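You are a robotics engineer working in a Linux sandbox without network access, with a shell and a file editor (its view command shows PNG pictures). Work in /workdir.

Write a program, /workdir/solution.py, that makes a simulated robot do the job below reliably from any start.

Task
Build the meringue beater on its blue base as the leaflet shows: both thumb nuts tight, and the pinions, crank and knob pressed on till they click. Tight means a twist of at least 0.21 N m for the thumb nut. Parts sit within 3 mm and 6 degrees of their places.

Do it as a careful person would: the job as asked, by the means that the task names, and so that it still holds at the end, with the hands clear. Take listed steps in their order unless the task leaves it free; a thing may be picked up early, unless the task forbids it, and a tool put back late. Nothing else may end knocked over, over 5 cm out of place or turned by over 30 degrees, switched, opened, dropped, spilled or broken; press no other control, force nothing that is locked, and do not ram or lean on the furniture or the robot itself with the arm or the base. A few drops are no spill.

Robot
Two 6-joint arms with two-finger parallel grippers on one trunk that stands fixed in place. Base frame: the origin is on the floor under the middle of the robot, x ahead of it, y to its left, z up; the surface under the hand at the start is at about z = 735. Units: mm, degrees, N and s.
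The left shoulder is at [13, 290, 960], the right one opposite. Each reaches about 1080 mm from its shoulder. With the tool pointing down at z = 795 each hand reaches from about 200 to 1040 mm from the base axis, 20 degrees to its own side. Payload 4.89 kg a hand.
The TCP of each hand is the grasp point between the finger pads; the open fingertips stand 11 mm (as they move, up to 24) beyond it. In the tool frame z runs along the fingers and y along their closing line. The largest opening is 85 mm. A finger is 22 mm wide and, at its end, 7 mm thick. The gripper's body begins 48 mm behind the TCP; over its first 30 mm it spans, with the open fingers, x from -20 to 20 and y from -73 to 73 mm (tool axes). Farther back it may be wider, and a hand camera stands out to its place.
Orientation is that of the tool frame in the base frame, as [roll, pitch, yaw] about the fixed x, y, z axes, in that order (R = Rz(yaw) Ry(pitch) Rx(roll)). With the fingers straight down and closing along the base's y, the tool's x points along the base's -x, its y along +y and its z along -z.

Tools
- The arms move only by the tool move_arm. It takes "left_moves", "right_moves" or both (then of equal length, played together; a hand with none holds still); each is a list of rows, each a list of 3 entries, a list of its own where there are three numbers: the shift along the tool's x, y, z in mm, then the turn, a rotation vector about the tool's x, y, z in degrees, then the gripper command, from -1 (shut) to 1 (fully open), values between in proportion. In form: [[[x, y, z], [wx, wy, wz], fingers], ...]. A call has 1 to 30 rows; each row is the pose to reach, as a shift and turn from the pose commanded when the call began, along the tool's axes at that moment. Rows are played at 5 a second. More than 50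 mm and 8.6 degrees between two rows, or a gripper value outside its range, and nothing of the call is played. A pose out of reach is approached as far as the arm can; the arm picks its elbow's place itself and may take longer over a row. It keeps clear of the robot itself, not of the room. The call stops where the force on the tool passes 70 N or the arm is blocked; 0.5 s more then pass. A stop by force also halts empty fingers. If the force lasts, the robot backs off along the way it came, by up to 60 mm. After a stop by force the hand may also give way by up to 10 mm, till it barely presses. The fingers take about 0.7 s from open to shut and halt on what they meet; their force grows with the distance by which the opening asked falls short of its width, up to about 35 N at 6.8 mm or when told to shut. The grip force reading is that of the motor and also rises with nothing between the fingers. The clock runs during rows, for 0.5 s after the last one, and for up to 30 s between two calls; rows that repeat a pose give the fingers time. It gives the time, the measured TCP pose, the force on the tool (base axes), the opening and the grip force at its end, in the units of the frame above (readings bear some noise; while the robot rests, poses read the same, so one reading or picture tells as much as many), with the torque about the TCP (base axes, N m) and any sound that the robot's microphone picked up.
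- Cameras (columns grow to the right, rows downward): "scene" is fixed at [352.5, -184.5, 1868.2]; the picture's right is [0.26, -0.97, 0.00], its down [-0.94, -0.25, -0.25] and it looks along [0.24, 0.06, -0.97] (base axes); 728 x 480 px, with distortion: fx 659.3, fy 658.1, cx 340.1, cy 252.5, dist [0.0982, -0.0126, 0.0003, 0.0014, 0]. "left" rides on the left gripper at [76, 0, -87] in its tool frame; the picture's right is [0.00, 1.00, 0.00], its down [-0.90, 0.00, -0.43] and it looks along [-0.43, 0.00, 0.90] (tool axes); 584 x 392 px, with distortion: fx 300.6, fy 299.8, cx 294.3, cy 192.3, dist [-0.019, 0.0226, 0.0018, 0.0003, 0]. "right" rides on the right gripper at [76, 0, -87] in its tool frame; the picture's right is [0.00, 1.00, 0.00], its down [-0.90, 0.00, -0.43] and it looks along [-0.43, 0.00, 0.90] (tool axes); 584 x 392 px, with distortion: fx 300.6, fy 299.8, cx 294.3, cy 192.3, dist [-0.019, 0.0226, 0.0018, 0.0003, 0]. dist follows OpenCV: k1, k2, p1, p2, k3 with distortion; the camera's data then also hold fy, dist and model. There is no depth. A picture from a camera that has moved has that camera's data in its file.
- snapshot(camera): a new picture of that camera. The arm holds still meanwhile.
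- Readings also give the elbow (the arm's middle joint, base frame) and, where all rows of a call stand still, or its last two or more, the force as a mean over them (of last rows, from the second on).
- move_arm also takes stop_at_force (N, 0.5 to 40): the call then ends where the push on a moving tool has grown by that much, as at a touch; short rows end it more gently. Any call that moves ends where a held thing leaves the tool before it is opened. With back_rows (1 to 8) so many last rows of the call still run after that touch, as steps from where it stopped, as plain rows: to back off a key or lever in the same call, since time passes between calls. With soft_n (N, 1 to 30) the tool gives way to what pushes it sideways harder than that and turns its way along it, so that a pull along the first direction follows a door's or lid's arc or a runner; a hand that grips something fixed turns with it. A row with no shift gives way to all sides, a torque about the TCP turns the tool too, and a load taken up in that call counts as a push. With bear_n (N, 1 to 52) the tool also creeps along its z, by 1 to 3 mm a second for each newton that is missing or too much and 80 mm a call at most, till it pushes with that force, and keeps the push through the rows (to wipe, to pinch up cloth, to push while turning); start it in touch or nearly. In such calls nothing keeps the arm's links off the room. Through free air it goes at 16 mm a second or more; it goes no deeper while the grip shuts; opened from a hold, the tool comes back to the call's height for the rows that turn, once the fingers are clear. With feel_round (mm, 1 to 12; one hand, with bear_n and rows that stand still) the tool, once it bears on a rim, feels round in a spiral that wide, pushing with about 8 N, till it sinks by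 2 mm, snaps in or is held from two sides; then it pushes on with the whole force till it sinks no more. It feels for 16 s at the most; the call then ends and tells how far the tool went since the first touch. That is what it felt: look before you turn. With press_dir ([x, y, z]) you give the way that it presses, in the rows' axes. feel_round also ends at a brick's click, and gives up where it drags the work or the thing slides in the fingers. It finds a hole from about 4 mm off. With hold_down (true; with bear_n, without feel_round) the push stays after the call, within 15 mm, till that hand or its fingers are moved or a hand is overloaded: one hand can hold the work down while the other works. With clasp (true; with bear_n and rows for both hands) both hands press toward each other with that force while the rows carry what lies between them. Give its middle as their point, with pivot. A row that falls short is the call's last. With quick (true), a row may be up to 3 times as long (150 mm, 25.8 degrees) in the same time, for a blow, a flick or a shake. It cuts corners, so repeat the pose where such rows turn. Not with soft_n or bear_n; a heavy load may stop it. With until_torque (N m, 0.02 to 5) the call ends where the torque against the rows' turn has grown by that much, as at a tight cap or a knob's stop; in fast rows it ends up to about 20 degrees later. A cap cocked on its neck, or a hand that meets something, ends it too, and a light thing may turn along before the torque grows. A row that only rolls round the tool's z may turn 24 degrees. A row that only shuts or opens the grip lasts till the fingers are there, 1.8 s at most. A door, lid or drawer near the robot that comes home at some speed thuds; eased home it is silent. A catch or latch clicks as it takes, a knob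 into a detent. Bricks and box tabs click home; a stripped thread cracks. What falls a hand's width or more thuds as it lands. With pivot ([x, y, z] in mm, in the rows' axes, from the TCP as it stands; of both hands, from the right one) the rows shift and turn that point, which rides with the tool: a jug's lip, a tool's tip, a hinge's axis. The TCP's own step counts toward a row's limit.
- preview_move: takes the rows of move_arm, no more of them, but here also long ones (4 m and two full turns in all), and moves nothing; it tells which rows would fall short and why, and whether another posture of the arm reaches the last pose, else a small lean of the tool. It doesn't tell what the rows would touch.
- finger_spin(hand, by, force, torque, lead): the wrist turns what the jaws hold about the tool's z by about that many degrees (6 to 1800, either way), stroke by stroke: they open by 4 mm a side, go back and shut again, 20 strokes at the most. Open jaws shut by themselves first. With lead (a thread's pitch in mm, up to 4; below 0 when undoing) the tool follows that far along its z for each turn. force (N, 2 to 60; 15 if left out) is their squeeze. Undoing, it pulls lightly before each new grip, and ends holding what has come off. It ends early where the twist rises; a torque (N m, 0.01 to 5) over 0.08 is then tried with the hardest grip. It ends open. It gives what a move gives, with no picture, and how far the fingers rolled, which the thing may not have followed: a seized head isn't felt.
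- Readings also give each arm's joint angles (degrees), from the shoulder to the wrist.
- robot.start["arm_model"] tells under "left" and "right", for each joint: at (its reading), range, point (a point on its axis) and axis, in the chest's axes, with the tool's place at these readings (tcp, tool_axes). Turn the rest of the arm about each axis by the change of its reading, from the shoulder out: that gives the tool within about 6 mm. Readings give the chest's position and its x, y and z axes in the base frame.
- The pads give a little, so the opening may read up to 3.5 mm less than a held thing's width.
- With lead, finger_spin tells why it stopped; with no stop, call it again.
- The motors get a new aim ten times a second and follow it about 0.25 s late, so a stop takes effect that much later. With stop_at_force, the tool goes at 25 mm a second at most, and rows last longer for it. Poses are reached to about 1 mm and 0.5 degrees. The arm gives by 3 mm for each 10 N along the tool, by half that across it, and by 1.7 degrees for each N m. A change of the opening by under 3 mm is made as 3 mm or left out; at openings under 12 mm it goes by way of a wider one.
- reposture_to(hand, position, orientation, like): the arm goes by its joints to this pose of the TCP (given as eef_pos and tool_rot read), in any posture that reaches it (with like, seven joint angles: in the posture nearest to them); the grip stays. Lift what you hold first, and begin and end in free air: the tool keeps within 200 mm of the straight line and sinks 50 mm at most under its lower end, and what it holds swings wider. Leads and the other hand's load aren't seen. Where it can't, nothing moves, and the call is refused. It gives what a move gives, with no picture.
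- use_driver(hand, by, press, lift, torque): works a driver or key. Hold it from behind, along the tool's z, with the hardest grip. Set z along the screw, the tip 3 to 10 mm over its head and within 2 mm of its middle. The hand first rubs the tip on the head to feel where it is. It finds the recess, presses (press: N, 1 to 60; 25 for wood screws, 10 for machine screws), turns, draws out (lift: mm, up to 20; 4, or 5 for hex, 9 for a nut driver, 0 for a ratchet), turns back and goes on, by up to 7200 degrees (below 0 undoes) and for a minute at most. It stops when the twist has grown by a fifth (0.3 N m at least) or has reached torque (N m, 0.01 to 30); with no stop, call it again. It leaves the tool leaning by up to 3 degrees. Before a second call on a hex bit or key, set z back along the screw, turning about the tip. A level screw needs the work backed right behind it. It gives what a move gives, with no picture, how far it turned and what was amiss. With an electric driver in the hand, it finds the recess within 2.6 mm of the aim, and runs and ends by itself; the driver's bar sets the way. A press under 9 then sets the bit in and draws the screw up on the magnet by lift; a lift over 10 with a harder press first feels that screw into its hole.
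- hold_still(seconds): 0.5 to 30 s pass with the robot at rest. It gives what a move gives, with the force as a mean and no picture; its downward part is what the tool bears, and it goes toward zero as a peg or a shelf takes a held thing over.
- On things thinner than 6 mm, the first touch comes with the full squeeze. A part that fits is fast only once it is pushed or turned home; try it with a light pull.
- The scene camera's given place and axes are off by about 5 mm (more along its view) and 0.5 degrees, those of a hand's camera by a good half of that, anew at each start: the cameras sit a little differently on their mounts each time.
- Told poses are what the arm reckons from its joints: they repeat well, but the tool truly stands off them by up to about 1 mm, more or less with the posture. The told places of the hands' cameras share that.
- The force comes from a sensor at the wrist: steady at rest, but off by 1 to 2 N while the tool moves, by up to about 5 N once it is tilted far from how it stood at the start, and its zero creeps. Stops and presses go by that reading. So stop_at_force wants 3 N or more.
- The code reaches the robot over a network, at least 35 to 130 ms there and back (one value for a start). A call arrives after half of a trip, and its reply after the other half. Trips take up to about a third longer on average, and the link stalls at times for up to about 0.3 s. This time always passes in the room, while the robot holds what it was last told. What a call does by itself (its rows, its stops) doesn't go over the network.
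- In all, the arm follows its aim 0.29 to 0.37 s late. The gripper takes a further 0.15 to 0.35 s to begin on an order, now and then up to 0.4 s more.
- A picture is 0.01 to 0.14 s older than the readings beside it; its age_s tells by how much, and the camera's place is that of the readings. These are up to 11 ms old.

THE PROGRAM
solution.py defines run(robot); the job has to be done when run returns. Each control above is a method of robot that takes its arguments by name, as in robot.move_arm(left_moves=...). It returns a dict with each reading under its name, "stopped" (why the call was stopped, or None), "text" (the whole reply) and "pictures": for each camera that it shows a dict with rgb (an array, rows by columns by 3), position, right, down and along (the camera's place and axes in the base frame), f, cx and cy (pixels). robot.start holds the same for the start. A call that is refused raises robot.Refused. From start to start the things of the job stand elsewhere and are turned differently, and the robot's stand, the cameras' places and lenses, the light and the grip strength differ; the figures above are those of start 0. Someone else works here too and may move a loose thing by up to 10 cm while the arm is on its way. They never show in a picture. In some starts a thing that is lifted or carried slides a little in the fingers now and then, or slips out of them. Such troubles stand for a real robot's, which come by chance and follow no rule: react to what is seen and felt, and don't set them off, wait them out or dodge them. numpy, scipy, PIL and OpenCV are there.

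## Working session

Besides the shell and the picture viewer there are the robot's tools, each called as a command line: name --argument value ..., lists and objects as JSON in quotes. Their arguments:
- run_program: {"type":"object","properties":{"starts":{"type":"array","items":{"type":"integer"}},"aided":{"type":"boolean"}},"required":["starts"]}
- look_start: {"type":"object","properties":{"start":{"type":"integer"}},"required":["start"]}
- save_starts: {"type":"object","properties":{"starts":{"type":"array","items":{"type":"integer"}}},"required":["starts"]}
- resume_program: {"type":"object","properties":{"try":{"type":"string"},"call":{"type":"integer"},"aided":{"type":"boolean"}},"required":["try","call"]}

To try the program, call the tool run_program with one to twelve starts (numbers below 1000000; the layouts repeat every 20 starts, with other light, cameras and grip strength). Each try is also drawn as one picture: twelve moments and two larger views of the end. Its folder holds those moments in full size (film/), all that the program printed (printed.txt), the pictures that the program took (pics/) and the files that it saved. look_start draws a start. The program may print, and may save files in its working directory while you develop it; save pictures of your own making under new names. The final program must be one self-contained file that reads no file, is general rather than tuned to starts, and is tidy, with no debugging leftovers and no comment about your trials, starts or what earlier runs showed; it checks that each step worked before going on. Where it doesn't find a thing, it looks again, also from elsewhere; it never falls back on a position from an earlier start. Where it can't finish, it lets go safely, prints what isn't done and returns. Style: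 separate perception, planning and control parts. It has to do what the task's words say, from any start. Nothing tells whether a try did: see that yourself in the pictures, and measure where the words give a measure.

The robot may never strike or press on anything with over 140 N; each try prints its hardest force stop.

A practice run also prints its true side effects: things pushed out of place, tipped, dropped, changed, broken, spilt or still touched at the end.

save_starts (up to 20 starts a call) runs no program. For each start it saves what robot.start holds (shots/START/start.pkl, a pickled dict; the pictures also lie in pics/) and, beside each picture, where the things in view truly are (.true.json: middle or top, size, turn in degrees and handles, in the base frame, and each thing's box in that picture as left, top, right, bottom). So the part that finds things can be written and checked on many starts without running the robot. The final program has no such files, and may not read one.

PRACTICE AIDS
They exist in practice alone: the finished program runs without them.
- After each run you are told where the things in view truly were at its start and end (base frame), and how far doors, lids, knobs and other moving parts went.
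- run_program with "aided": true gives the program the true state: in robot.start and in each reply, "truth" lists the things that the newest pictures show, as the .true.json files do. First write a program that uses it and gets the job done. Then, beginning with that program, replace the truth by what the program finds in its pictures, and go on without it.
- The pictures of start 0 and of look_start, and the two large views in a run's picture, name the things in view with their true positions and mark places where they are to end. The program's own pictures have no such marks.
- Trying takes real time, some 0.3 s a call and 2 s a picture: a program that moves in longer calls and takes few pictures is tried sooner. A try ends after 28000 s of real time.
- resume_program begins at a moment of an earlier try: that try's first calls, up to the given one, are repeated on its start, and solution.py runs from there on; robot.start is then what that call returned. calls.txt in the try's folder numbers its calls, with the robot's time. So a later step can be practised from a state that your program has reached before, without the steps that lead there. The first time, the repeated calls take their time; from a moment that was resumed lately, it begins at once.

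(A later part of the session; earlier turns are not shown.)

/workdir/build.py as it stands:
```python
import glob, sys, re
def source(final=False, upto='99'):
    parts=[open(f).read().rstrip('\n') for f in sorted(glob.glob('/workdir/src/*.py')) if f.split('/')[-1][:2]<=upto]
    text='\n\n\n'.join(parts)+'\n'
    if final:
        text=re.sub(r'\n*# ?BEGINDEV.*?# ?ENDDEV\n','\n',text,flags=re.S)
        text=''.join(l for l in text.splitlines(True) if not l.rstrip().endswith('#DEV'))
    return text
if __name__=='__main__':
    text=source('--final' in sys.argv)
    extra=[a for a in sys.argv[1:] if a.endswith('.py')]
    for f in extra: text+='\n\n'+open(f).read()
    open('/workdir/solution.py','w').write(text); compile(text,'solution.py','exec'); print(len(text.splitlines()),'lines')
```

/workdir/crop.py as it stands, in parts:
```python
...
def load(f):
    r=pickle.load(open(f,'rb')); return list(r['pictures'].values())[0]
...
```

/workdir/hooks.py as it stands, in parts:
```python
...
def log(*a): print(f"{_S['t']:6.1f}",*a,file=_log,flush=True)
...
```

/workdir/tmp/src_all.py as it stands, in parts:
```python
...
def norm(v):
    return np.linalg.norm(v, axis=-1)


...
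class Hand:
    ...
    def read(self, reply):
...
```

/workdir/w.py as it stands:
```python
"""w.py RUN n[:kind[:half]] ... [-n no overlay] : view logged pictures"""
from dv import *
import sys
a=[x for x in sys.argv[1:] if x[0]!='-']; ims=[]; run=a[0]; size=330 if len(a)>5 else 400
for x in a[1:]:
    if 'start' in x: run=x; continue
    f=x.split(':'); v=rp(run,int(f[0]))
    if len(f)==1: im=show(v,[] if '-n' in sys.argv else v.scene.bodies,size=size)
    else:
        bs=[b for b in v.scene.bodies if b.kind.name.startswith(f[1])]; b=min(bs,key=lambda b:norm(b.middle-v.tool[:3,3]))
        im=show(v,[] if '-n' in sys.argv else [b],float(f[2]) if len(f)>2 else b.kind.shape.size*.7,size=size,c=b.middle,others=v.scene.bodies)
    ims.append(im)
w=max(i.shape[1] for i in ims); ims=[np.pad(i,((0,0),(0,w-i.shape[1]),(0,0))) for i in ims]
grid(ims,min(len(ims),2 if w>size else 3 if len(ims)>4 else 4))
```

View /workdir/tmp/a.png

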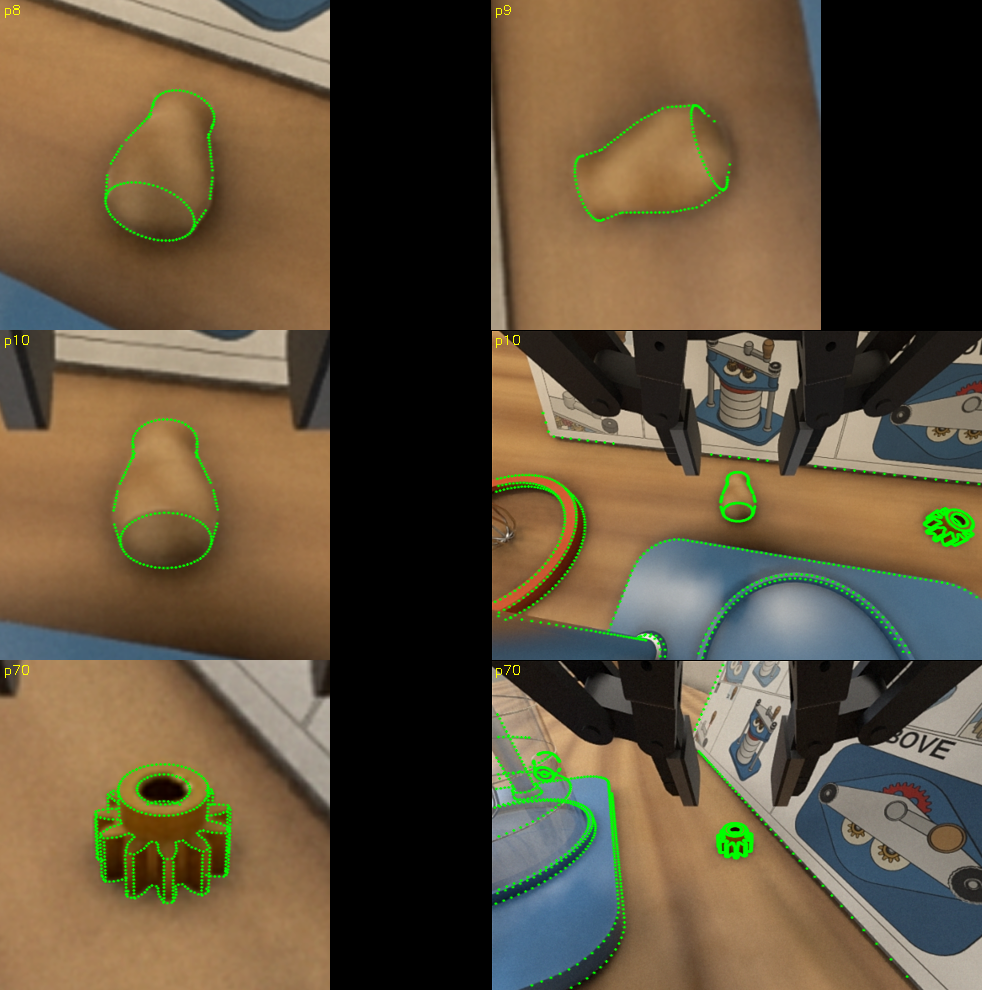

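```bash
cd /workdir && ls runs/024_start211 | grep -v pkl | head; ls runs/024_start211/film | head -20; awk '$0 ~ /6(2[5-9]|3[0-9])\./' runs/024_start211/calls.txt | cut -c1-330 | head -12; awk '$0 ~ /1(5[6-9]|6[0-6])\./' runs/024_start208/calls.txt | cut -c1-330 | head -8; sed -n 1,400p hooks.py | tail -c 3200
```

```text
calls.txt
film
film.png
log.txt
pics
printed.txt
solution.py
00_0s.png
01_52s.png
02_98s.png
03_134s.png
04_202s.png
05_260s.png
06_363s.png
07_464s.png
08_656s.png
09_816s.png
10_1072s.png
11_1153s.png
260 625.8 s move_arm
261 625.9 s snapshot
262 628.8 s move_arm
263 631.1 s move_arm
264 632.9 s move_arm
265 635.0 s move_arm
266 636.5 s move_arm
267 638.1 s move_arm
43 156.7 s move_arm
44 156.8 s snapshot
45 159.6 s move_arm
46 161.9 s move_arm
47 163.9 s move_arm
48 165.8 s move_arm
607 2159.4 s move_arm
608 2159.4 s snapshot
h':r.get('truth'),
      'bodies':[(b.kind.name,b.pose,b.built_in) for b in sc.bodies],'built':{k:sc.bodies.index(b) for k,b in sc.built.items()},'bench':(sc.bench.low,sc.bench.high),'load':sc.bodies.index(h.load) if h.load else None,'held':h.held},open(f'p{p.n:03d}.pkl','wb'))
    _S['last']=p.n; return p
Hand.shoot=_shoot
def _P(): return f"p{_S['last']}"
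_wrap(Scene,'detect',lambda r,c,sc,o,k,others: log(f'   {_P()} detect',k.name,' '.join(f'{s:.2f}/{support(k,T,nearest_pictures(o.pictures,Body(k,T),others),others):.2f}@{Body(k,T).middle[0]:.0f},{Body(k,T).middle[1]:.0f}t{tilt(T):.0f}' for s,T in r[:3])))
_wrap(None,'refit_loose',lambda r,c,sc,b,*a: log(f'   {_P()} refit',None if r is None else f'{apply(r,b.middle)-b.middle} {rotation_vector(r)}',_pz(b.pose)))
_wrap(None,'seen_in_hand',lambda r,c,p,k,held,pt: norm((r-held)[:3,3])>.01 and log(f'   {_P()} in hand',apply(r,pt)-apply(held,pt),rotation_vector(r@inverse(held)),f'sup {support(k,p.tool@r,[p]):.2f}'))
_wrap(None,'track_beater',lambda r,c,sc,p: r or log(f'   {_P()} TRACK FAILED',_pz(sc.base.pose)))
_wrap(None,'find_seat',lambda r,c,sc,st,p: log(f'   {_P()} seat',r,(sc.seat(st)-c)[:3,3],'base',_pz(sc.base.pose),('host '+_pz(inverse(sc.base.pose@shift(z=-735))@sc.built[st.host].pose)) if st.host else ''),before=lambda sc,st,p: sc.seat(st))
_wrap(None,'find_beater',lambda r,c,sc,p: log(f'   {_P()} FIND BEATER',r,_pz(sc.base.pose)))
def _seated(r,c,sc,st,p):
    b=sc.built[st.name]; log(f'  {_P()} seated',st.name,bool(r),(b.pose-sc.seat(st))[:3,3],f'tilt {tilt(b.pose):.1f} yaw {wrap(heading(b.pose)-heading(sc.base.pose)):.1f} sup {support(b.kind,b.pose,p,sc.others(b)):.2f} col {colour_share(b.kind,b.pose,p,sc.others(b)):.2f}',_tr(b))
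_wrap(None,'shows_built',_seated)
def _tr(b):
    t=[t for t in _S.get('truth') or [] if b.kind.name in t['name']]
    if not t: return ''
    t=min(t,key=lambda t:norm(b.middle-t['centre'])); return f"| true z {t['centre'][2]:.0f} tilt {t['tilt']}"
_wrap(Job,'set_in_anew',before=lambda j,s: log('ANEW',s.name))
_wrap(None,'front_evidence',lambda r,c,*a: log('front',round(r,2)))
_wrap(None,'plan_tow',lambda r,c,sc,arms,goal: log('TOW',round(out_of_reach(arms,sc.base.pose),1),r and ((r.spot.pose-sc.base.pose)[:3,3],r.grip.point)))
_wrap(Job,'__init__',lambda r,c,j,robot: _S.update(job=j))
_wrap(Job,'carry',before=lambda j,m,*a: log(f"CARRY {m.body.kind.name} {'LR'[m.arm.side<0]} lean {m.grip.lean} cost {m.cost:.0f} from {m.body.middle[:2]} to",'seat' if m.spot.seat else _pz(m.spot.pose)))
_wrap(Job,'press',before=lambda j,s: log('PRESS',s.name))
_wrap(Job,'screw',before=lambda j,s: log('SCREW',s.name))
_wrap(Job,'recover',before=lambda j: log('recover'))
_wrap(Trouble,'__init__',before=lambda e,m: log('TROUBLE',m))
_run=run
def run(robot):
    t=_time.process_time()
    try: _run(robot)
    except Exception: log(traceback.format_exc()); print(traceback.format_exc()[-700:])
    print(f"sim {_S['t']:.0f}s cpu {_time.process_time()-t:.0f}s pics {_S['n']}"); log('END')
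_wrap(Job,'locate',lambda r,c,j,b,*a: b.kind in j.scene.fallen and log('  located',b.kind.name,_pz(b.pose),_tr(b)))
_wrap(Job,'drag',before=lambda j,m: log('DRAG',(m.spot.pose-m.body.pose)[:3,3]))
```

```bash
cd /workdir && grep -h -E "took pinion lean (30|15)|took nut lean (30|15)" runs/0{14,15,16,17,18,19,20,21,22,23,24}*/log.txt | cut -c1-150 | head -20; echo; grep -H -E "missed the" runs/0{14,15,16,17,18,19,20,21,22,23,24}*/log.txt | cut -c1-120
```

```text
 790.7   took pinion lean 30 r [ 989.4 -154.6  765.3] w20.3 F[ 0.2 -0.9  3.3] load [ 992.6 -144.5    0. ] h22.9 t0.0
 681.4   took nut lean 15 l [618.5  10.  763.1] w27.7 F[ 0.4  0.4 -0.5] load [622.3   7.6   0.1] h2.7 t0.0
 563.9   took pinion lean 15 r [ 989.7 -149.1  763. ] w20.8 F[-0.4  0.2 -0.4] load [ 992.4 -144.5    0.2] h22.7 t0.0
 686.7   took pinion lean 15 l [904.4  47.2 763.7] w21.3 F[-0.1  0.   1.2] load [908.6  43.6   0.4] h27.0 t0.0
 843.6   took nut lean 15 r [ 649.2 -304.2  763. ] w28.1 F[-0.6 -0.4 -0.1] load [ 651.9 -300.7    0.1] h-0.8 t0.0
 521.7   took pinion lean 15 l [904.2  46.5 763.2] w21.3 F[ 0.1 -0.2  1.4] load [908.5  43.5   0.4] h26.9 t0.0
 663.5   took pinion lean 15 r [689.2 -73.  763.5] w20.7 F[-0.6  0.2  0.6] load [694.1 -71.7   1.1] h15.5 t0.0
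 412.6   took pinion lean 15 l [545.8  -6.4 763.5] w21.2 F[-0.2 -0.2  0.9] load [550.5  -8.5  -0. ] h26.7 t0.0
 398.7   took pinion lean 15 r [792.1 -79.2 762.9] w20.9 F[-1.7 -0.8  0.8] load [788.5 -82.4   0.2] h16.6 t0.1
 138.7   took pinion lean 15 l [634.9 299.4 763.6] w21.1 F[-1.3  0.   0.1] load [637.  294.1   0.2] h31.7 t0.0
 241.3   took nut lean 15 r [562.5  50.4 763.9] w27.6 F[0.  0.2 1.6] load [558.8  53.9   0.2] h-4.2 t0.0
 731.3   took nut lean 15 r [573.5  58.1 763.5] w28.0 F[0.3 0.3 1.1] load [570.3  61.2   0.1] h2.6 t0.0
 136.2   took nut lean 15 l [575.3 163.3 763.3] w27.6 F[0.  1.2 0.8] load [572.6 159.4   0.3] h0.4 t0.0
 146.6   took pinion lean 15 r [736.5  -9.9 779.1] w21.2 F[ 0.2 -1.2  0.2] load [734.   -5.6  16. ] h29.0 t0.0
 265.9   took pinion lean 15 l [451.7 115.4 763. ] w20.9 F[0.5 0.1 0.7] load [456.  113.1   0.1] h10.9 t0.1
 765.5   took pinion lean 15 l [629.   43.  778.2] w20.8 F[ 0.6 -0.2  1.6] load [630.1  37.8  15.3] h7.2 t0.1
 450.9   took pinion lean 15 r [792.6 -78.1 763.7] w20.7 F[-0.6  0.5  1.3] load [788.6 -82.3   0.3] h16.7 t0.0
 531.1   took pinion lean 15 l [704.2 270.5 763.5] w21.2 F[-0.2  1.2  2.1] load [708.6 267.7   0.6] h22.8 t0.0
 939.6   took nut lean 15 l [883.9 -26.8 763. ] w27.8 F[ 0.5  0.6 -0.3] load [884.1 -31.2  -0.4] h1.0 t0.0

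runs/016_start8/log.txt: 926.3 TROUBLE the fingers missed the nut
runs/018_start8/log.txt:1446.6 TROUBLE the fingertips missed the knob
runs/019_start104/log.txt: 582.2 TROUBLE the fingers missed the bridge
runs/020_start124/log.txt: 644.2 TROUBLE the fingers missed the seal
runs/020_start129/log.txt: 120.5 TROUBLE the fingers missed the pinion
runs/020_start129/log.txt: 563.1 TROUBLE the fingers missed the pinion
runs/021_start149/log.txt: 233.9 TROUBLE the fingers missed the nut
runs/021_start149/log.txt: 331.4 TROUBLE the fingers missed the pinion
runs/024_start208/log.txt: 163.9 TROUBLE the fingers missed the knob
runs/024_start211/log.txt: 632.9 TROUBLE the fingers missed the pinion
runs/024_start211/log.txt: 686.5 TROUBLE the fingers missed the pinion
runs/024_start211/log.txt:1034.6 TROUBLE the fingers missed the pinion
```

```bash
cd /workdir && python3 w.py 024_start208 16 13 17 18 -n 2>&1 | tail -3; python3 - <<'E'
import pickle
for r,n,k in (('024_start208',13,'knob'),('024_start208',16,'knob'),('024_start208',17,'knob'),('024_start208',18,'knob')):
    d=pickle.load(open(f'runs/{r}/p{n:03d}.pkl','rb'))
    print(r,n,d['t'],d['tool'].round(2)[:3].tolist(),[(t['centre'],t['yaw'],t['tilt']) for t in d['truth'] if k in t['name']] if d['truth'] else None)
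E
cat src/30_vision.py
```

```text
024_start208 13 123.6 [[-0.98, -0.14, 0.11, 914.0], [-0.14, 0.99, 0.02, -49.0], [-0.11, 0.0, -0.99, 823.1]] [([928.0, -47.0, 746.0], 8.0, 80)]
024_start208 16 156.7 [[-0.98, -0.14, 0.11, 913.5], [-0.14, 0.99, 0.01, -47.7], [-0.11, -0.0, -0.99, 823.0]] [([928.0, -47.0, 746.0], 8.0, 80)]
024_start208 17 187.5 [[0.1, 0.97, 0.24, 895.7], [0.99, -0.13, 0.11, -79.0], [0.13, 0.22, -0.97, 850.8]] [([952.0, -76.0, 746.0], 158.0, 80)]
024_start208 18 193.9 [[-0.57, -0.78, 0.24, 928.4], [-0.79, 0.61, 0.1, -27.0], [-0.22, -0.13, -0.97, 816.8]] [([952.0, -76.0, 746.0], 158.0, 80)]
# ----------------------------------------------------------------------------
# Perception, part 1: fitting the edges of a known shape to pictures
# ----------------------------------------------------------------------------

NOMINAL_MOUNT = shift(76, 0, -87) @ turn(-19.97, -20.0, 88.41)
RAY_STEPS = np.r_[np.arange(0.9, 10, 0.9), np.arange(10, 50, 2.5), np.arange(50, 230, 5)]


def in_sight(eye, points, bodies):
    """Which points have no opaque body between them and the eye."""
    seen, sight = np.ones(len(points), bool), unit(eye - points)
    for body in bodies:
        if body.kind is JAR:
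            continue
        offset = body.middle - points
        along = np.maximum((offset * sight).sum(1), 0)
        near = seen & (norm(offset - sight * along[:, None]) < body.kind.shape.size / 2)
        if near.any():
            rays = points[near, None] + sight[near, None] * RAY_STEPS[:, None]
            seen[near] = body.distance(rays.reshape(-1, 3), 1.0).reshape(near.sum(), -1).min(1) > -0.3
    return seen


class Picture:
    """A picture from a hand's camera, with the camera's true pose."""

    def __init__(self, data, tool, mount, opening):
        self.data, self.tool, self.camera, self.opening = data, tool, tool @ mount, opening
        rgb = data['rgb'].astype(np.float32)
        self.height, self.width = rgb.shape[:2]
        self.image = cv2.GaussianBlur(rgb, (0, 0), 0.7) * np.float32(110 / max(np.median(rgb[:220]), 20))

    @property
    def eye(self):
        return self.camera[:3, 3]

    def project(self, points):
        local = (points - self.eye) @ self.camera[:3, :3]
        depth = np.maximum(local[..., 2], 1.0)
        x, y = np.clip(local[..., 0] / depth, -2, 2), np.clip(local[..., 1] / depth, -2, 2)
        k1, k2, p1, p2, k3 = self.data['dist']
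        r = x * x + y * y
        scale = 1 + r * (k1 + r * (k2 + r * k3))
        return np.stack([self.data['cx'] + self.data['f'] * (x * scale + 2 * p1 * x * y + p2 * (r + 2 * x * x)),
                         self.data['cy'] + self.data['fy'] * (y * scale + p1 * (r + 2 * y * y) + 2 * p2 * x * y)], -1)

    def contains(self, pixels, margin=3):
        return ((pixels >= margin) & (pixels <= (self.width - 1 - margin, self.height - 1 - margin))).all(-1)

    def sample(self, layer, pixels, how=cv2.INTER_LINEAR):
        pixels = np.asarray(pixels, np.float32)
        return cv2.remap(layer, pixels[..., 0], pixels[..., 1], how, borderMode=cv2.BORDER_REPLICATE)

    @cached_property
    def unmasked(self):
        """1 at the pixels that the fingers leave free, 0 elsewhere."""
        mask = np.ones((self.height, self.width), np.float32)
        for corners in finger_blocks(self.opening):
            outline = cv2.convexHull(self.project(apply(self.tool, corners)).astype(np.float32))
            cv2.fillConvexPoly(mask, np.round(outline).astype(np.int32), 0)
        return cv2.erode(mask, np.ones((5, 5), np.uint8))

    def visible(self, points, bodies):
        """Which points lie in the picture and behind neither the fingers nor the given bodies."""
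        pixels = self.project(points)
        seen = self.contains(pixels) & (self.sample(self.unmasked, pixels[None])[0] > 0.5)
        seen[seen] = in_sight(self.eye, points[seen], bodies)
        return seen

    @cached_property
    def ridges(self):
        """Thin bright lines, as on the jar."""
        bright = self.image[..., 1:].mean(2)
        return bright - cv2.morphologyEx(bright, cv2.MORPH_OPEN, np.ones((7, 7), np.uint8))

    @cached_property
    def directions(self):
        """At each pixel, the doubled direction of an edge there, as a vector of length below one."""
        gx, gy = (cv2.Sobel(self.image, cv2.CV_32F, *order) / 8 for order in ((1, 0), (0, 1)))
        xx, yy, xy = (cv2.GaussianBlur((a * b).sum(2), (0, 0), 0.7) for a, b in ((gx, gx), (gy, gy), (gx, gy)))
        return np.dstack([xx - yy, 2 * xy]) / (xx + yy + 30)[..., None]

    def normals(self, points, tangents):
        pixels = self.project(points)
        along = unit(self.project(points + 0.1 * tangents) - pixels)
        return pixels, along[:, ::-1] * (1, -1)

    def find_edges(self, pixels, normals, reach, ridge=False):
        """How far along each normal the best edge lies, and a weight for it."""
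        offsets = np.arange(-reach - 1, reach + 1.01, 0.25)
        line = pixels[:, None] + normals[:, None] * offsets[:, None]
        side = normals[:, None, ::-1] * (0.7, -0.7)
        layer = self.ridges if ridge else self.image
        profile = sum(self.sample(layer, line + k * side, cv2.INTER_CUBIC) for k in (-1, 0, 1)) / 3
        strength = profile[:, 2:-2] if ridge else norm(profile[:, 4:] - profile[:, :-4])
        offsets = offsets[3:-3]
        before, here, after = strength[:, :-2], strength[:, 1:-1], strength[:, 2:]
        merit = np.where((here >= before) & (here > after), np.minimum(here, 25 + here / 4), 0)
        merit = merit * np.exp(-(offsets / reach) ** 2)
        rows, best = np.arange(len(pixels)), merit.argmax(1)
        a, b, c = before[rows, best], here[rows, best], after[rows, best]
        offset = offsets[best] + 0.125 * (a - c) / np.minimum(a - 2 * b + c, -1e-6)
        return np.clip(offset, -reach, reach), (merit[rows, best] > 4) * np.minimum(b / 20, 1)


def outline_in(picture, kind, T, others=(), limit=600):
    """Those edge points of a thing at T that the picture shows, and their directions, in its own frame."""
    points, tangents = kind.shape.edges(apply(inverse(T), picture.eye))
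    keep = np.unique(np.linspace(0, len(points) - 1, min(len(points), limit)).astype(int))
    points, tangents = points[keep], tangents[keep]
    seen = picture.visible(apply(T, points), [Body(kind, T)] + list(others))
    return points[seen], tangents[seen]


def edge_rows(picture, points, tangents, centre, reach, ridge=False):
    """Least-squares rows: how a shift and a turn about `centre` would move points onto their edges."""
    pixels, normals = picture.normals(points, tangents)
    offset, weight = picture.find_edges(pixels, normals, reach, ridge)
    slope = np.stack([((picture.project(points + 0.05 * axis) - pixels) * normals).sum(1) / 0.05
                      for axis in np.eye(3)], 1)
    return np.c_[slope, np.radians(np.cross(points - centre, slope))], offset, weight


def robust_step(rows, offset, weight, reach, stiffness, pull):
    """The step that best meets the edges, outliers aside, against a prior that pulls back."""
    step = np.zeros(6)
    for width in (reach, reach / 2, reach / 3):
        w = weight / (1 + ((offset - rows @ step) / width) ** 2) ** 2 / 0.7 ** 2
        step = np.linalg.solve(rows.T @ (rows * w[:, None]) + stiffness, rows.T @ (w * offset) + stiffness @ pull)
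    return step


def fit(bodies, pictures, freedom, others=(), reaches=(4, 3, 2, 1.5, 1.5), axes=np.eye(3), centre=None):
    """The motion that best lays the bodies, as one rigid group, on the pictures' edges.

    freedom: how far they may be off, as three shifts and three turns along `axes`."""
    frame = np.kron(np.eye(2), axes)
    stiffness = frame @ np.diag(1 / np.maximum(freedom, 1e-3) ** 2) @ frame.T
    centre = bodies[0].middle if centre is None else centre
    motion, outlines = pose(), []
    for index, reach in enumerate(reaches):
        if index % 2 == 0:
            moved = [Body(b.kind, motion @ b.pose) for b in bodies]
            outlines = [(picture, body, *outline_in(picture, body.kind, now.pose,
                                                    [b for b in moved if b is not now] + list(others)))
                        for picture in pictures for body, now in zip(bodies, moved)]
        here = apply(motion, centre)
        found = [edge_rows(picture, apply(motion @ body.pose, points), tangents @ (motion @ body.pose)[:3, :3].T,
                           here, reach, body.kind is JAR)
                 for picture, body, points, tangents in outlines if len(points)]
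        if not found:
            break
        pull = -np.r_[here - centre, rotation_vector(motion)]
        step = robust_step(*(np.concatenate(column) for column in zip(*found)), reach, stiffness, pull)
        motion = shift(*step[:3]) @ about(here, turn(*step[3:])) @ motion
    return motion


def agreement(directions, normals):
    """How well each row of sampled edge directions agrees with the expected normals."""
    nx, ny = normals.T
    return (directions[..., 0] * (nx * nx - ny * ny) + directions[..., 1] * 2 * nx * ny).mean(1)


def edge_scores(picture, kind, T, others=(), shifts=np.zeros((1, 3)), blur=0.0, limit=600):
    """How well the picture's edges bear out the thing at each shift from T, and from how many points."""
    points, tangents = outline_in(picture, kind, T, others, limit)
    if len(points) < 8:
        return np.zeros(len(shifts)), 0
    points = apply(T, points)
    pixels, normals = picture.normals(points, tangents @ T[:3, :3].T)
    slopes = np.stack([picture.project(points + axis) - pixels for axis in np.eye(3)])
    pixels = pixels + np.tensordot(shifts, slopes, 1)
    layer = picture.ridges if kind is JAR else picture.directions
    values = picture.sample(cv2.GaussianBlur(layer, (0, 0), blur) if blur else layer, pixels)
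    if kind is JAR:
        return (values / (values + 10)).mean(1), len(points)
    return agreement(values, normals), len(points)


def support(kind, T, pictures, others=()):
    """How well the pictures bear out the thing at T: about 0 where it is not, up to 1."""
    found = [edge_scores(picture, kind, T, others) for picture in pictures]
    return sum(score[0] * count for score, count in found) / (sum(count for _, count in found) + 10)


def search(kind, T, pictures, others, radius, turns=(0,), spins=(0,), step=1.5, keep=1):
    """The best poses, by the pictures' edges, among level shifts and turns of T and spins about its own axis."""
    grid = np.arange(-int(radius / step), int(radius / step) + 1) * step
    shifts = np.array([(x, y, 0) for x in grid for y in grid if np.hypot(x, y) <= radius + 1e-6])
    results = []
    for angle, spin in product(turns, spins):
        turned = about(apply(T, kind.shape.middle), turn(z=angle)) @ T @ turn(z=spin)
        found = [edge_scores(picture, kind, turned, others, shifts, 0.8, 260) for picture in pictures]
        scores = sum(score * count for score, count in found) / (sum(count for _, count in found) + 10)
        results.append((scores.max(), shift(*shifts[scores.argmax()]) @ turned))
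    return [T for _, T in sorted(results, key=lambda result: -result[0])[:keep]]


def pad_edges():
    """Points and directions of the edges of the fully open finger pads, in the tool frame."""
    segments = [((11, 43.96, -24), (11, 43.96, 6)), ((11, 49.04, -24), (11, 49.04, 0)),
                ((-11, 42.56, -22), (-11, 42.56, 5)), ((-6, 42.56, 10.93), (6, 42.56, 10.93)),
                ((11, 44.6, 7.28), (11, 48.4, 7.28)), ((11, 44.6, -26.59), (11, 48.4, -26.59))]
    points, tangents = [], []
    for segment, count in zip(segments, (16, 14, 16, 10, 8, 8)):
        for side in (1, -1):
            a, b = np.array(segment) * (1, side, 1)
            points.append(np.linspace(a, b, count))
            tangents.append(np.tile(unit(b - a), (count, 1)))
    return np.vstack(points), np.vstack(tangents)


def find_mount(shots):
    """The camera's true pose on its hand, from how the open finger pads show in its pictures,
    and the share of the pads' edges that bear it out."""
    data = dict(shots[0], rgb=np.mean([shot['rgb'] for shot in shots], axis=0))
    picture = Picture(data, pose(), NOMINAL_MOUNT, FULL_OPENING)
    points, tangents = pad_edges()
    offsets = np.array(list(product(np.arange(-10, 10.1, 0.8), repeat=3)))
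    scores = agreement(picture.sample(cv2.GaussianBlur(picture.directions, (0, 0), 1.5),
                                      picture.project(points - offsets[:, None])), picture.normals(points, tangents)[1])
    stiffness = np.diag(1 / np.array([4, 4, 4, 0.3, 0.3, 0.3]) ** 2)
    results = []
    for offset in offsets[np.argsort(-scores)[:60:5]]:
        picture.camera = shift(*offset) @ NOMINAL_MOUNT
        for reach in (5, 4, 3, 2, 1.5, 1.5, 1.5):
            rows, miss, weight = edge_rows(picture, points, tangents, picture.eye, reach)
            pull = np.r_[picture.eye - NOMINAL_MOUNT[:3, 3], rotation_vector(picture.camera @ inverse(NOMINAL_MOUNT))]
            step = robust_step(rows, miss, 4 * weight, reach, stiffness, pull)
            picture.camera = shift(*-step[:3]) @ about(picture.eye, turn(*-step[3:])) @ picture.camera
        results.append((picture.camera, float((weight * (np.abs(miss) < 0.4)).mean())))
    return max(results, key=lambda result: result[1])
```

View /workdir/tmp/a.png

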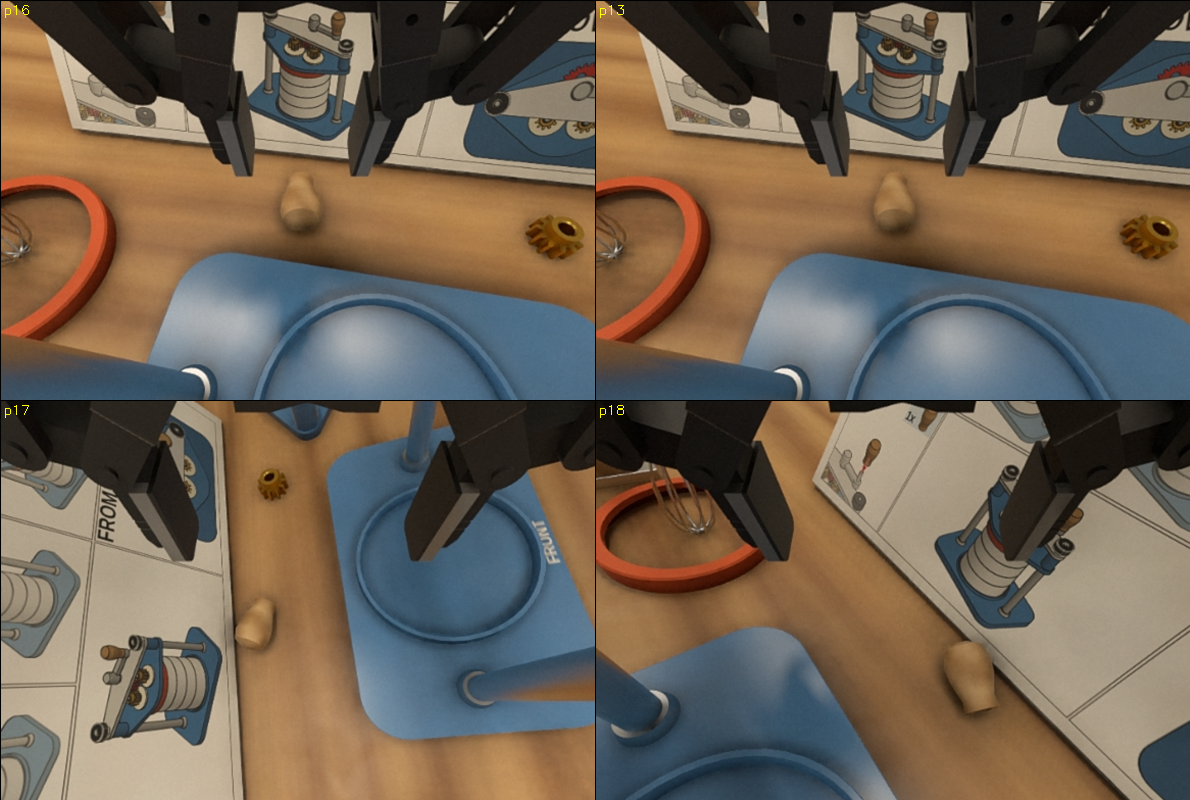

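```bash
cd /workdir && cp -r src tmp/src_ctx10 && cat > solution.py <<'E'
import numpy as np, cv2
def run(robot):
    ims=[]
    def snap(tag,r=None):
        s=robot.snapshot(camera='right'); ims.append(s['pictures']['right']['rgb'][60:260,190:410])
        print(tag,r and (r['right_width'],r['right_eef_pos'],r['right_ft_force'],r['stopped']),[(t['centre'],t['yaw'],t['tilt']) for t in s.get('truth',[]) if 'knob' in t['name']])
    snap('start',robot.start)
    r=robot.move_arm(right_moves=[[[0,0,0],[0,0,0],-1]]*3); snap('shut',r)
    r=robot.move_arm(right_moves=[[[0,0,0],[0,0,0],0]]*3); snap('open',r)
    cv2.imwrite('x.png',cv2.resize(np.hstack(ims)[...,::-1],None,fx=2,fy=2))
E
sed -n '183,190p' runs/024_start208/log.txt | cut -c1-160
```

```text
1298.3    p104 detect crank 1.23/0.49@550,-404t90 1.14/0.49@550,-404t90 0.93/0.30@549,-396t0
1305.3    p105 refit None [ 525.4 -394.8   10. ] h8.5 t90.0
1305.3 TROUBLE the crank has moved
1305.3 recover
1305.3 CARRY crank R lean 70 cost 18 from [ 550.1 -404.2] to [ 560.  -160.     3.7] h90.0 t22.0
1329.8    p107 detect crank 1.23/0.50@550,-404t90 1.14/0.50@550,-404t90 0.91/0.29@549,-396t0
1329.8 TROUBLE the crank cannot be taken that way
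1329.8 recover
```

resume_program --try "024_start208" --call 46 --aided true

```text
start 208: the program ran to its end; ended at 166 s after 5 calls; force stops 0; side effects: none; picture: runs/025_start208/film.png
truly, at the start (base frame, mm): beater base middle [820.0, -95.0, 829.0], turned -92.0 degrees; beater jar middle [546.0, 107.0, 791.0], turned 22.0 degrees; jar seal middle [873.0, 111.0, 741.0], turned -91.0 degrees; gear deck middle [890.0, -335.0, 752.0], turned -90.0 degrees; beater whisk middle [877.0, 112.0, 805.0], turned 58.0 degrees; beater whisk middle [769.0, 57.0, 805.0], turned 30.0 degrees; red drive gear middle [613.0, -120.0, 763.0], turned -94.0 degrees; gear bridge middle [778.0, -359.0, 754.0], turned -87.0 degrees; brass pinion middle [741.0, 127.0, 743.0], turned -106.0 degrees; brass pinion middle [928.0, -198.0, 743.0], turned -66.0 degrees; thumb nut middle [622.0, 8.0, 743.0], turned -78.0 degrees; thumb nut middle [695.0, -353.0, 743.0], turned -87.0 degrees; beater crank middle [550.0, -404.0, 744.0], turned 9.0 degrees; wooden crank knob middle [928.0, -47.0, 746.0], turned 8.0 degrees; bridge rest middle [773.0, -359.0, 743.0], turned -87.0 degrees; gear block middle [687.0, -275.0, 744.0], turned -90.0 degrees
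truly, at the end (base frame, mm): beater base middle [820.0, -95.0, 829.0], turned -92.0 degrees; beater jar middle [546.0, 107.0, 791.0], turned 22.0 degrees; jar seal middle [873.0, 111.0, 741.0], turned -91.0 degrees; gear deck middle [890.0, -335.0, 752.0], turned -90.0 degrees; beater whisk middle [877.0, 112.0, 805.0], turned 58.0 degrees; beater whisk middle [769.0, 57.0, 805.0], turned 30.0 degrees; red drive gear middle [613.0, -120.0, 763.0], turned -94.0 degrees; gear bridge middle [778.0, -359.0, 754.0], turned -87.0 degrees; brass pinion middle [741.0, 127.0, 743.0], turned -106.0 degrees; thumb nut middle [622.0, 8.0, 743.0], turned -78.0 degrees; thumb nut middle [695.0, -353.0, 743.0], turned -87.0 degrees; beater crank middle [550.0, -404.0, 744.0], turned 9.0 degrees; wooden crank knob middle [952.0, -76.0, 746.0], turned 158.0 degrees; leaflet middle [1069.0, -81.0, 868.0], turned -90.0 degrees; whisk rack middle [835.0, 255.0, 800.0], turned -90.0 degrees; gear block middle [687.0, -275.0, 744.0], turned -90.0 degrees
start (41.1, [917.2, -48.4, 762.7], [-0.3, 0.1, 0.6], None) [([952.0, -76.0, 746.0], 158.0, 80)]
shut (0.0, [917.2, -48.5, 762.7], [-0.3, 0.2, 0.6], None) [([952.0, -76.0, 746.0], 158.0, 80)]
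open (42.5, [917.2, -48.4, 762.7], [0.1, 0.4, 0.8], None) [([952.0, -76.0, 746.0], 158.0, 80)]
```

```bash
cd /workdir && cat > solution.py <<'E'
def run(robot):
    s=robot.snapshot(camera='right'); r=robot.start
    print((r['right_width'],r['right_eef_pos'],r['right_ft_force'],r['stopped']),[(t['centre'],t['yaw'],t['tilt']) for t in s.get('truth',[]) if 'knob' in t['name']])
E
```

```text
(no output)
```

resume_program --try "024_start208" --call 45 --aided true

```text
start 208: the program ran to its end; ended at 160 s after 1 calls; force stops 0; side effects: none; picture: runs/026_start208/film.png
truly, at the start (base frame, mm): beater base middle [820.0, -95.0, 829.0], turned -92.0 degrees; beater jar middle [546.0, 107.0, 791.0], turned 22.0 degrees; jar seal middle [873.0, 111.0, 741.0], turned -91.0 degrees; gear deck middle [890.0, -335.0, 752.0], turned -90.0 degrees; beater whisk middle [877.0, 112.0, 805.0], turned 58.0 degrees; beater whisk middle [769.0, 57.0, 805.0], turned 30.0 degrees; red drive gear middle [613.0, -120.0, 763.0], turned -94.0 degrees; gear bridge middle [778.0, -359.0, 754.0], turned -87.0 degrees; brass pinion middle [741.0, 127.0, 743.0], turned -106.0 degrees; brass pinion middle [928.0, -198.0, 743.0], turned -66.0 degrees; thumb nut middle [622.0, 8.0, 743.0], turned -78.0 degrees; thumb nut middle [695.0, -353.0, 743.0], turned -87.0 degrees; beater crank middle [550.0, -404.0, 744.0], turned 9.0 degrees; wooden crank knob middle [928.0, -47.0, 746.0], turned 8.0 degrees; bridge rest middle [773.0, -359.0, 743.0], turned -87.0 degrees; gear block middle [687.0, -275.0, 744.0], turned -90.0 degrees
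truly, at the end (base frame, mm): beater base middle [820.0, -95.0, 829.0], turned -92.0 degrees; beater jar middle [546.0, 107.0, 791.0], turned 22.0 degrees; jar seal middle [873.0, 111.0, 741.0], turned -91.0 degrees; gear deck middle [890.0, -335.0, 752.0], turned -90.0 degrees; beater whisk middle [877.0, 112.0, 805.0], turned 58.0 degrees; beater whisk middle [769.0, 57.0, 805.0], turned 30.0 degrees; red drive gear middle [613.0, -120.0, 763.0], turned -94.0 degrees; gear bridge middle [778.0, -359.0, 754.0], turned -87.0 degrees; brass pinion middle [741.0, 127.0, 743.0], turned -106.0 degrees; brass pinion middle [928.0, -198.0, 743.0], turned -66.0 degrees; thumb nut middle [622.0, 8.0, 743.0], turned -78.0 degrees; thumb nut middle [695.0, -353.0, 743.0], turned -87.0 degrees; beater crank middle [550.0, -404.0, 744.0], turned 9.0 degrees; wooden crank knob middle [952.0, -76.0, 746.0], turned 158.0 degrees; leaflet middle [1069.0, -81.0, 868.0], turned -90.0 degrees; whisk rack middle [835.0, 255.0, 800.0], turned -90.0 degrees
(41.1, [915.2, -50.0, 783.1], [0.5, 0.9, 0.8], None) [([952.0, -76.0, 746.0], 158.0, 80)]
```

```bash
cd /workdir && cat > mv1.py <<'E'
import pickle,glob,re,numpy as np
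out=[]
for d in sorted(glob.glob('runs/0*_start*')):
    if int(d[5:8])<14 or int(d[5:8]) in (25,26): continue
    try: log=open(d+'/log.txt').read().split('\n')
    except: continue
    took=[(float(l.split()[0]),l.split()[2]) for l in log if ' took ' in l]+[(float(l.split()[0]),'bridge') for l in log if 'DRAG' in l]
    last={}; ev=[]
    for f in sorted(glob.glob(d+'/p[0-9]*.pkl')):
        p=pickle.load(open(f,'rb')); t=p['t']
        for x in p['truth'] or []:
            n=x['name']; c=np.array(x.get('centre',[0,0,0])); k=n.split()[-1]
            L=last.setdefault(n,[])
            m=[e for e in L if np.linalg.norm(e['c']-c)<15]
            if m: m[0].update(t=t,c=c,yaw=x.get('yaw'),tilt=x.get('tilt')); continue
            cnt=2 if k in('whisk','pinion','nut') else 1
            if len(L)>=cnt:
                near=[e for e in L if e['t']<t]; 
                if not near: continue
                e=min(near,key=lambda e:np.linalg.norm(e['c']-c))
                if not any(kk==k and e['t']-30<=tt<=t for tt,kk in took) and c[2]<850 and np.linalg.norm(e['c']-c)<150: ev.append(f"{k} t{e['t']:.0f}-{t:.0f} {e['c'][:2]}->{c[:2]} d{np.linalg.norm(e['c']-c):.0f} dyaw{(x['yaw']-e['yaw']+180)%360-180:.0f} tilt{e['tilt']}>{x['tilt']}")
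                L.remove(e) if False else None
                L[:]=[q for q in L if q is not e]
            L.append(dict(t=t,c=c,yaw=x.get('yaw'),tilt=x.get('tilt')))
    out.append((d[5:],ev))
print(len(out),sum(bool(e) for _,e in out))
for d,e in out:
    if e: print(d,' | '.join(e[:2]))
E
timeout 500 python3 mv1.py | cut -c1-190 | head -70
```

```text
55 25
014_start0 jar t56-61 [477. 150.]->[441. 185.] d50 dyaw-1 tilt0>0
014_start13 whisk t472-485 [537. 135.]->[591. 195.] d126 dyaw15 tilt5>87
016_start1 gear t535-540 [ 556. -163.]->[ 641. -211.] d98 dyaw2 tilt0>32
016_start11 deck t684-698 [ 599. -160.]->[ 599. -159.] d45 dyaw0 tilt0>0 | deck t826-840 [ 599. -160.]->[ 600. -160.] d47 dyaw0 tilt3>0
016_start8 nut t919-936 [ 695. -353.]->[ 642. -429.] d93 dyaw-1 tilt0>0
019_start104 bridge t575-598 [ 679. -171.]->[ 658. -190.] d30 dyaw12 tilt172>180
019_start105 whisk t188-205 [878.  35.]->[927. 103.] d84 dyaw2 tilt94>87 | nut t786-795 [ 648. -388.]->[ 641. -294.] d94 dyaw0 tilt0>0
019_start107 jar t68-75 [454. 202.]->[436. 273.] d73 dyaw0 tilt0>0
019_start114 knob t1437-1453 [440.  78.]->[440.  76.] d46 dyaw13 tilt90>80
020_start124 knob t437-456 [573.  16.]->[653.  94.] d112 dyaw-33 tilt0>80 | seal t720-793 [575. 260.]->[581. 279.] d20 dyaw24 tilt180>180
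020_start126 block t59-77 [ 637. -225.]->[ 622. -224.] d15 dyaw-4 tilt0>0 | seal t816-821 [803.  12.]->[779.  21.] d48 dyaw-7 tilt103>172
020_start129 whisk t108-114 [681.  56.]->[650.  32.] d42 dyaw37 tilt0>40 | whisk t114-132 [650.  32.]->[650. -77.] d115 dyaw-86 tilt40>87
020_start132 pinion t536-556 [698. -43.]->[715. -71.] d33 dyaw115 tilt0>0 | knob t724-745 [611. 129.]->[477. 183.] d144 dyaw-13 tilt80>82
021_start140 crank t75-98 [ 410. -201.]->[ 434. -187.] d28 dyaw-30 tilt90>90
021_start143 nut t217-227 [543. -20.]->[ 521. -109.] d92 dyaw0 tilt0>0
021_start149 nut t227-247 [ 493. -146.]->[ 549. -160.] d58 dyaw0 tilt0>0 | whisk t313-325 [681.  56.]->[650.  33.] d41 dyaw37 tilt0>39
023_start171 knob t487-508 [841.  61.]->[873.  43.] d37 dyaw-120 tilt80>80
023_start177 jar t229-237 [430. -43.]->[438. -30.] d15 dyaw-90 tilt10>10 | gear t237-254 [ 465. -282.]->[ 469. -216.] d66 dyaw-74 tilt0>32
024_start201 seal t186-201 [673. 345.]->[602. 302.] d83 dyaw-18 tilt0>0 | whisk t397-412 [750. -89.]->[748. -88.] d117 dyaw0 tilt1>0
024_start204 pinion t442-450 [ 461. -156.]->[ 369. -180.] d95 dyaw-3 tilt0>0
024_start208 knob t157-188 [928. -47.]->[952. -76.] d38 dyaw150 tilt80>80
024_start211 pinion t484-510 [639. 148.]->[582. 174.] d63 dyaw1 tilt0>0
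024_start212 knob t1329-1340 [502.   3.]->[439.  -4.] d64 dyaw3 tilt0>80
024_start215 crank t1602-1618 [565.  24.]->[565.  22.] d40 dyaw0 tilt177>171
024_start217 nut t945-959 [630.  74.]->[655. 144.] d74 dyaw0 tilt0>0
```

```bash
cd /workdir && awk '/CARRY crank/{f=1} f' runs/024_start215/log.txt | grep -v -E "recover$" | cut -c1-175 | head -90
```

```text
1145.5 CARRY crank R lean 0 cost 28 from [ 603.1 -383.5] to [523. 127.  10.] h180.0 t90.0
1174.9    p91 detect crank 1.38/0.58@604,-384t90 1.01/0.37@601,-386t90 0.92/0.22@607,-394t0
1180.5    p92 refit [-0.1 -0.2  0. ] [ 0. -0.  0.] [ 628.4 -374.1    9.9] h-129.5 t90.0
1187.4   took crank lean 0 r [ 620.2 -368.9  761.8] w17.9 F[ 0.9 -0.4  1.5] load [ 628.3 -374.3   10. ] h-129.5 t90.0
1192.0    STOP stopped in row 4 (right hand): the held thing left the tool; the commanded pose is now the measured one 
1192.0 TROUBLE the crank slipped out of the fingers
1192.0   let go r [ 633.  -269.8  821.4] w0.0 F[ 0.9 -1.1  0.2] load [ 639.4 -277.6   69.6] h-144.8 t90.1
1203.6    p94 detect crank 1.26/0.53@607,-358t35 1.12/0.54@609,-362t145 0.46/0.10@646,-342t90
1217.3    p96 detect crank 1.43/0.59@607,-357t0
1229.5    p98 detect crank 0.97/0.35@605,-355t0 0.43/0.14@626,-321t0
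1229.5 TROUBLE the crank is not where it was
1245.5 mount left [ 74.7  -0.9 -86.5] 1.0
1250.2    OFF [-0.6 -1.5  3.2] [ 310.6  451.5 1076.8] 15 time: 1250.2|left_eef_pos: [310.6, 451.5, 1076.8]|left_tool_rot: [-179.8, 0.3, -179.9]|left_ft_force: [0.6, -0.4, 0.4]
1259.0 mount right [ 77.8  -0.4 -87.1] 0.96
1259.0    p104 detect crank 1.08/0.55@606,-356t23 0.76/0.33@756,269t70 0.70/0.27@748,331t26
1291.6    p106 detect crank 1.18/0.61@607,-356t6 1.12/0.60@607,-355t8 0.45/0.14@620,-322t0
1291.6 CARRY crank R lean 0 cost 6 from [ 606.7 -355.5] to seat
1310.4    p108 detect crank 1.22/0.69@604,-357t171 1.02/0.41@604,-354t0
1310.4   located crank [ 625.5 -344.1   19.3] h-148.6 t171.0 | true z 745 tilt 171
1310.4 TROUBLE the crank cannot be taken that way
1328.0    p110 detect crank 1.15/0.68@604,-356t171 0.89/0.45@604,-355t13 0.40/0.08@648,-341t90
1328.0   located crank [ 625.5 -344.    19.1] h-148.4 t170.6 | true z 745 tilt 171
1348.0    p112 detect crank 1.14/0.67@604,-356t171 0.88/0.45@605,-355t15 0.40/0.09@648,-340t90
1348.0   located crank [ 625.6 -344.2   19.2] h-148.6 t170.7 | true z 745 tilt 171
1367.8    p114 detect crank 1.12/0.66@605,-357t171 0.85/0.44@604,-355t12 0.39/0.08@648,-341t90
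1367.8   located crank [ 625.6 -344.3   19.2] h-148.6 t171.2 | true z 745 tilt 171
1387.3    p116 detect crank 1.13/0.67@604,-357t171 0.86/0.44@604,-355t12
1387.3   located crank [ 625.4 -344.1   19.4] h-148.5 t171.1 | true z 745 tilt 171
1407.1    p118 detect crank 1.13/0.67@604,-356t171 0.86/0.43@604,-355t13 0.39/0.09@649,-340t90
1407.1   located crank [ 625.6 -344.3   19.3] h-148.7 t170.6 | true z 745 tilt 171
1427.2    p120 detect crank 1.13/0.67@604,-357t171 0.87/0.45@604,-355t13
1427.2   located crank [ 625.5 -344.2   19.5] h-148.6 t171.3 | true z 745 tilt 171
1427.2 TROUBLE the crank cannot be found or taken
1444.0    p122 detect crank 1.07/0.34@607,-359t0 0.44/0.14@641,-328t0
1444.0   located crank [ 625.1 -344.6   -0. ] h-141.9 t0.0 | true z 745 tilt 171
1444.0 CARRY crank R lean 0 cost 5 from [ 607.  -358.7] to seat
1458.8    p124 detect crank 1.11/0.62@605,-358t169 1.05/0.45@606,-358t10 0.43/0.13@640,-327t0
1458.8   located crank [ 625.3 -344.    19.3] h-148.7 t168.6 | true z 745 tilt 171
1458.8 TROUBLE the crank cannot be taken that way
1473.5    p126 detect crank 1.10/0.45@606,-358t10 1.05/0.62@605,-358t170
1473.5   located crank [ 623.3 -347.     0.8] h-144.4 t10.1 | true z 745 tilt 171
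1473.5 CARRY crank R lean 15 cost 8 from [ 606.2 -358.3] to seat
1486.6    p128 detect crank 1.16/0.49@606,-358t13
1486.6   located crank [ 624.3 -348.3    1. ] h-146.7 t12.7 | true z 745 tilt 171
1499.7    p129 refit [0.  0.1 0. ] [-0.   0.  -0.3] [ 624.3 -348.3    1. ] h-146.7 t12.7
1506.6   took crank lean 15 r [ 622.3 -345.   764.6] w20.0 F[ 1.  -0.4  0.6] load [ 624.3 -348.3    1. ] h-147.0 t12.7
1516.3    p130 seat True [-0.4  0.2 -0.4] base [767.8 -29.7  -1.5] h-94.0 t0.1 host [  0.1   0.3 165.9] h-0.0 t0.0
1518.7    p131 seat True [ 0.2 -0.2  0.1] base [768.  -29.9  -1.4] h-94.0 t0.1 host [  0.1   0.3 166. ] h0.0 t0.1
1522.2    touch short 18.1 r [786.9 -36.5 952. ] w19.6 F[-0.3  0.   2.6] load [787.3 -31.6 188.7] h-94.1 t0.1
1524.0    bear 10 {} r [786.9 -36.5 952. ] w19.6 F[-1.3 -0.7 10.9] load [787.4 -31.5 188.7] h-94.2 t0.4 
1540.9    bear 10 {'feel_round': 3} r [789.3 -35.6 952.4] w19.6 F[-2.4  2.2  9.1] load [789.7 -30.6 189.1] h-94.9 t0.2 chest axes: [[1.0, 0.0, 0.0003], [0.0, 1.0, 0.0], [-0.00
1542.4    FELL SHORT 5.0 r [790.1 -37.  954.2] w19.6 F[ 0.3 -0.4  1.1] load [790.3 -32.1 190.9] h-93.9 t0.2
1543.6    p132 seat True [-0.2  0.2  0.1] base [767.8 -29.8  -1.3] h-94.0 t0.1 host [  0.    0.2 166. ] h0.0 t0.0
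1546.9    touch short 18.0 r [787.1 -36.1 952. ] w19.6 F[-0.2 -0.6  2.5] load [787.6 -31.3 188.7] h-94.0 t0.3
1548.8    bear 10 {} r [787.4 -36.  952. ] w19.6 F[-1.8 -0.8  9.8] load [787.7 -31.  188.7] h-93.9 t0.2 
1565.6    bear 10 {'feel_round': 3} r [789.5 -35.4 952. ] w19.6 F[-2.6  1.2  8.6] load [790.  -30.3 188.7] h-95.2 t0.4 chest axes: [[1.0, 0.0, 0.0003], [0.0, 1.0, -0.0001], [-
1567.1    FELL SHORT 4.6 r [790.2 -36.7 954.7] w19.6 F[0.2 0.2 1.3] load [790.6 -31.8 191.4] h-94.2 t0.0
1568.4    p133 seat True [-0.1 -0.2 -0.1] base [767.7 -29.9  -1.4] h-94.0 t0.1 host [  0.    0.2 165.9] h0.0 t0.0
1571.5    touch short 18.0 r [786.5 -36.4 951.9] w19.6 F[0.4 0.  2. ] load [786.8 -31.5 188.6] h-93.7 t0.1
1573.3    bear 10 {} r [786.5 -36.4 951.9] w19.6 F[-0.5  0.   8.5] load [786.9 -31.4 188.6] h-93.6 t0.2 
1590.2    bear 10 {'feel_round': 3} r [787.2 -33.6 951.7] w19.6 F[-2.8 -0.2  9.6] load [787.7 -28.7 188.4] h-95.0 t0.2 chest axes: [[1.0, 0.0, 0.0003], [0.0, 1.0, 0.0], [-0.00
1591.7    FELL SHORT 4.5 r [788.4 -33.8 954.6] w19.6 F[-0.4  0.1  0.6] load [788.8 -28.9 191.3] h-94.0 t0.2
1591.7 TROUBLE the crank does not go in
1606.8    touch short 3.5 r [560.5   4.6 763.8] w19.6 F[ 0.9 -0.1  1.8] load [560.5  -0.2   0.5] h90.1 t0.2
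1606.8   let go r [560.5   4.6 763.8] w19.6 F[ 0.9 -0.1  1.8] load [560.5  -0.2   0.5] h90.1 t0.2
1622.3    p136 detect crank 1.05/0.59@565,22t169 0.99/0.35@564,21t0
1636.2    p138 detect crank 1.33/0.68@565,20t21 1.33/0.64@563,19t10
1650.8    p140 detect crank 1.03/0.37@563,21t0
1650.8 TROUBLE the crank is not where it was
1671.6 mount left [ 74.7  -0.9 -86.5] 1.0
1685.1 mount right [ 77.7  -0.4 -86.9] 0.97
1685.1    p146 detect crank 
1685.1 TROUBLE the crank cannot be found or taken
1721.9 mount left [ 74.7  -0.9 -86.5] 1.0
1734.9 mount right [ 77.7  -0.3 -86.9] 0.98
1734.9    p152 detect crank 0.87/0.53@565,20t21
1779.3    p154 detect crank 1.10/0.56@564,20t11 1.08/0.65@566,22t170
1779.3 CARRY crank R lean 0 cost 7 from [564.4  19.6] to seat
1805.0    p156 detect crank 0.99/0.59@566,22t168 0.91/0.32@561,21t0
1819.0    p158 detect crank 1.33/0.64@565,20t20
1833.8    p160 detect crank 0.96/0.58@566,22t168 0.89/0.31@561,21t0 0.39/0.08@569,-20t90
1833.8 TROUBLE the crank is not where it was
1856.2 mount left [ 74.7  -0.9 -86.5] 1.0
1869.7 mount right [ 77.7  -0.3 -86.9] 0.98
1869.7    p166 detect crank 1.23/0.59@564,20t30 0.89/0.46@809,274t94 0.84/0.45@809,333t93
1869.7 CARRY crank L lean 0 cost 8 from [564.3  20.1] to seat
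1913.8    p168 detect crank 1.20/0.54@565,20t21 1.11/0.64@567,22t168
1913.8   located crank [563.5   2.7   2.1] h78.6 t20.9 | true z 745 tilt 171
1913.8 TROUBLE the crank cannot be taken that way
1913.8 TROUBLE the crank cannot be taken that way
```

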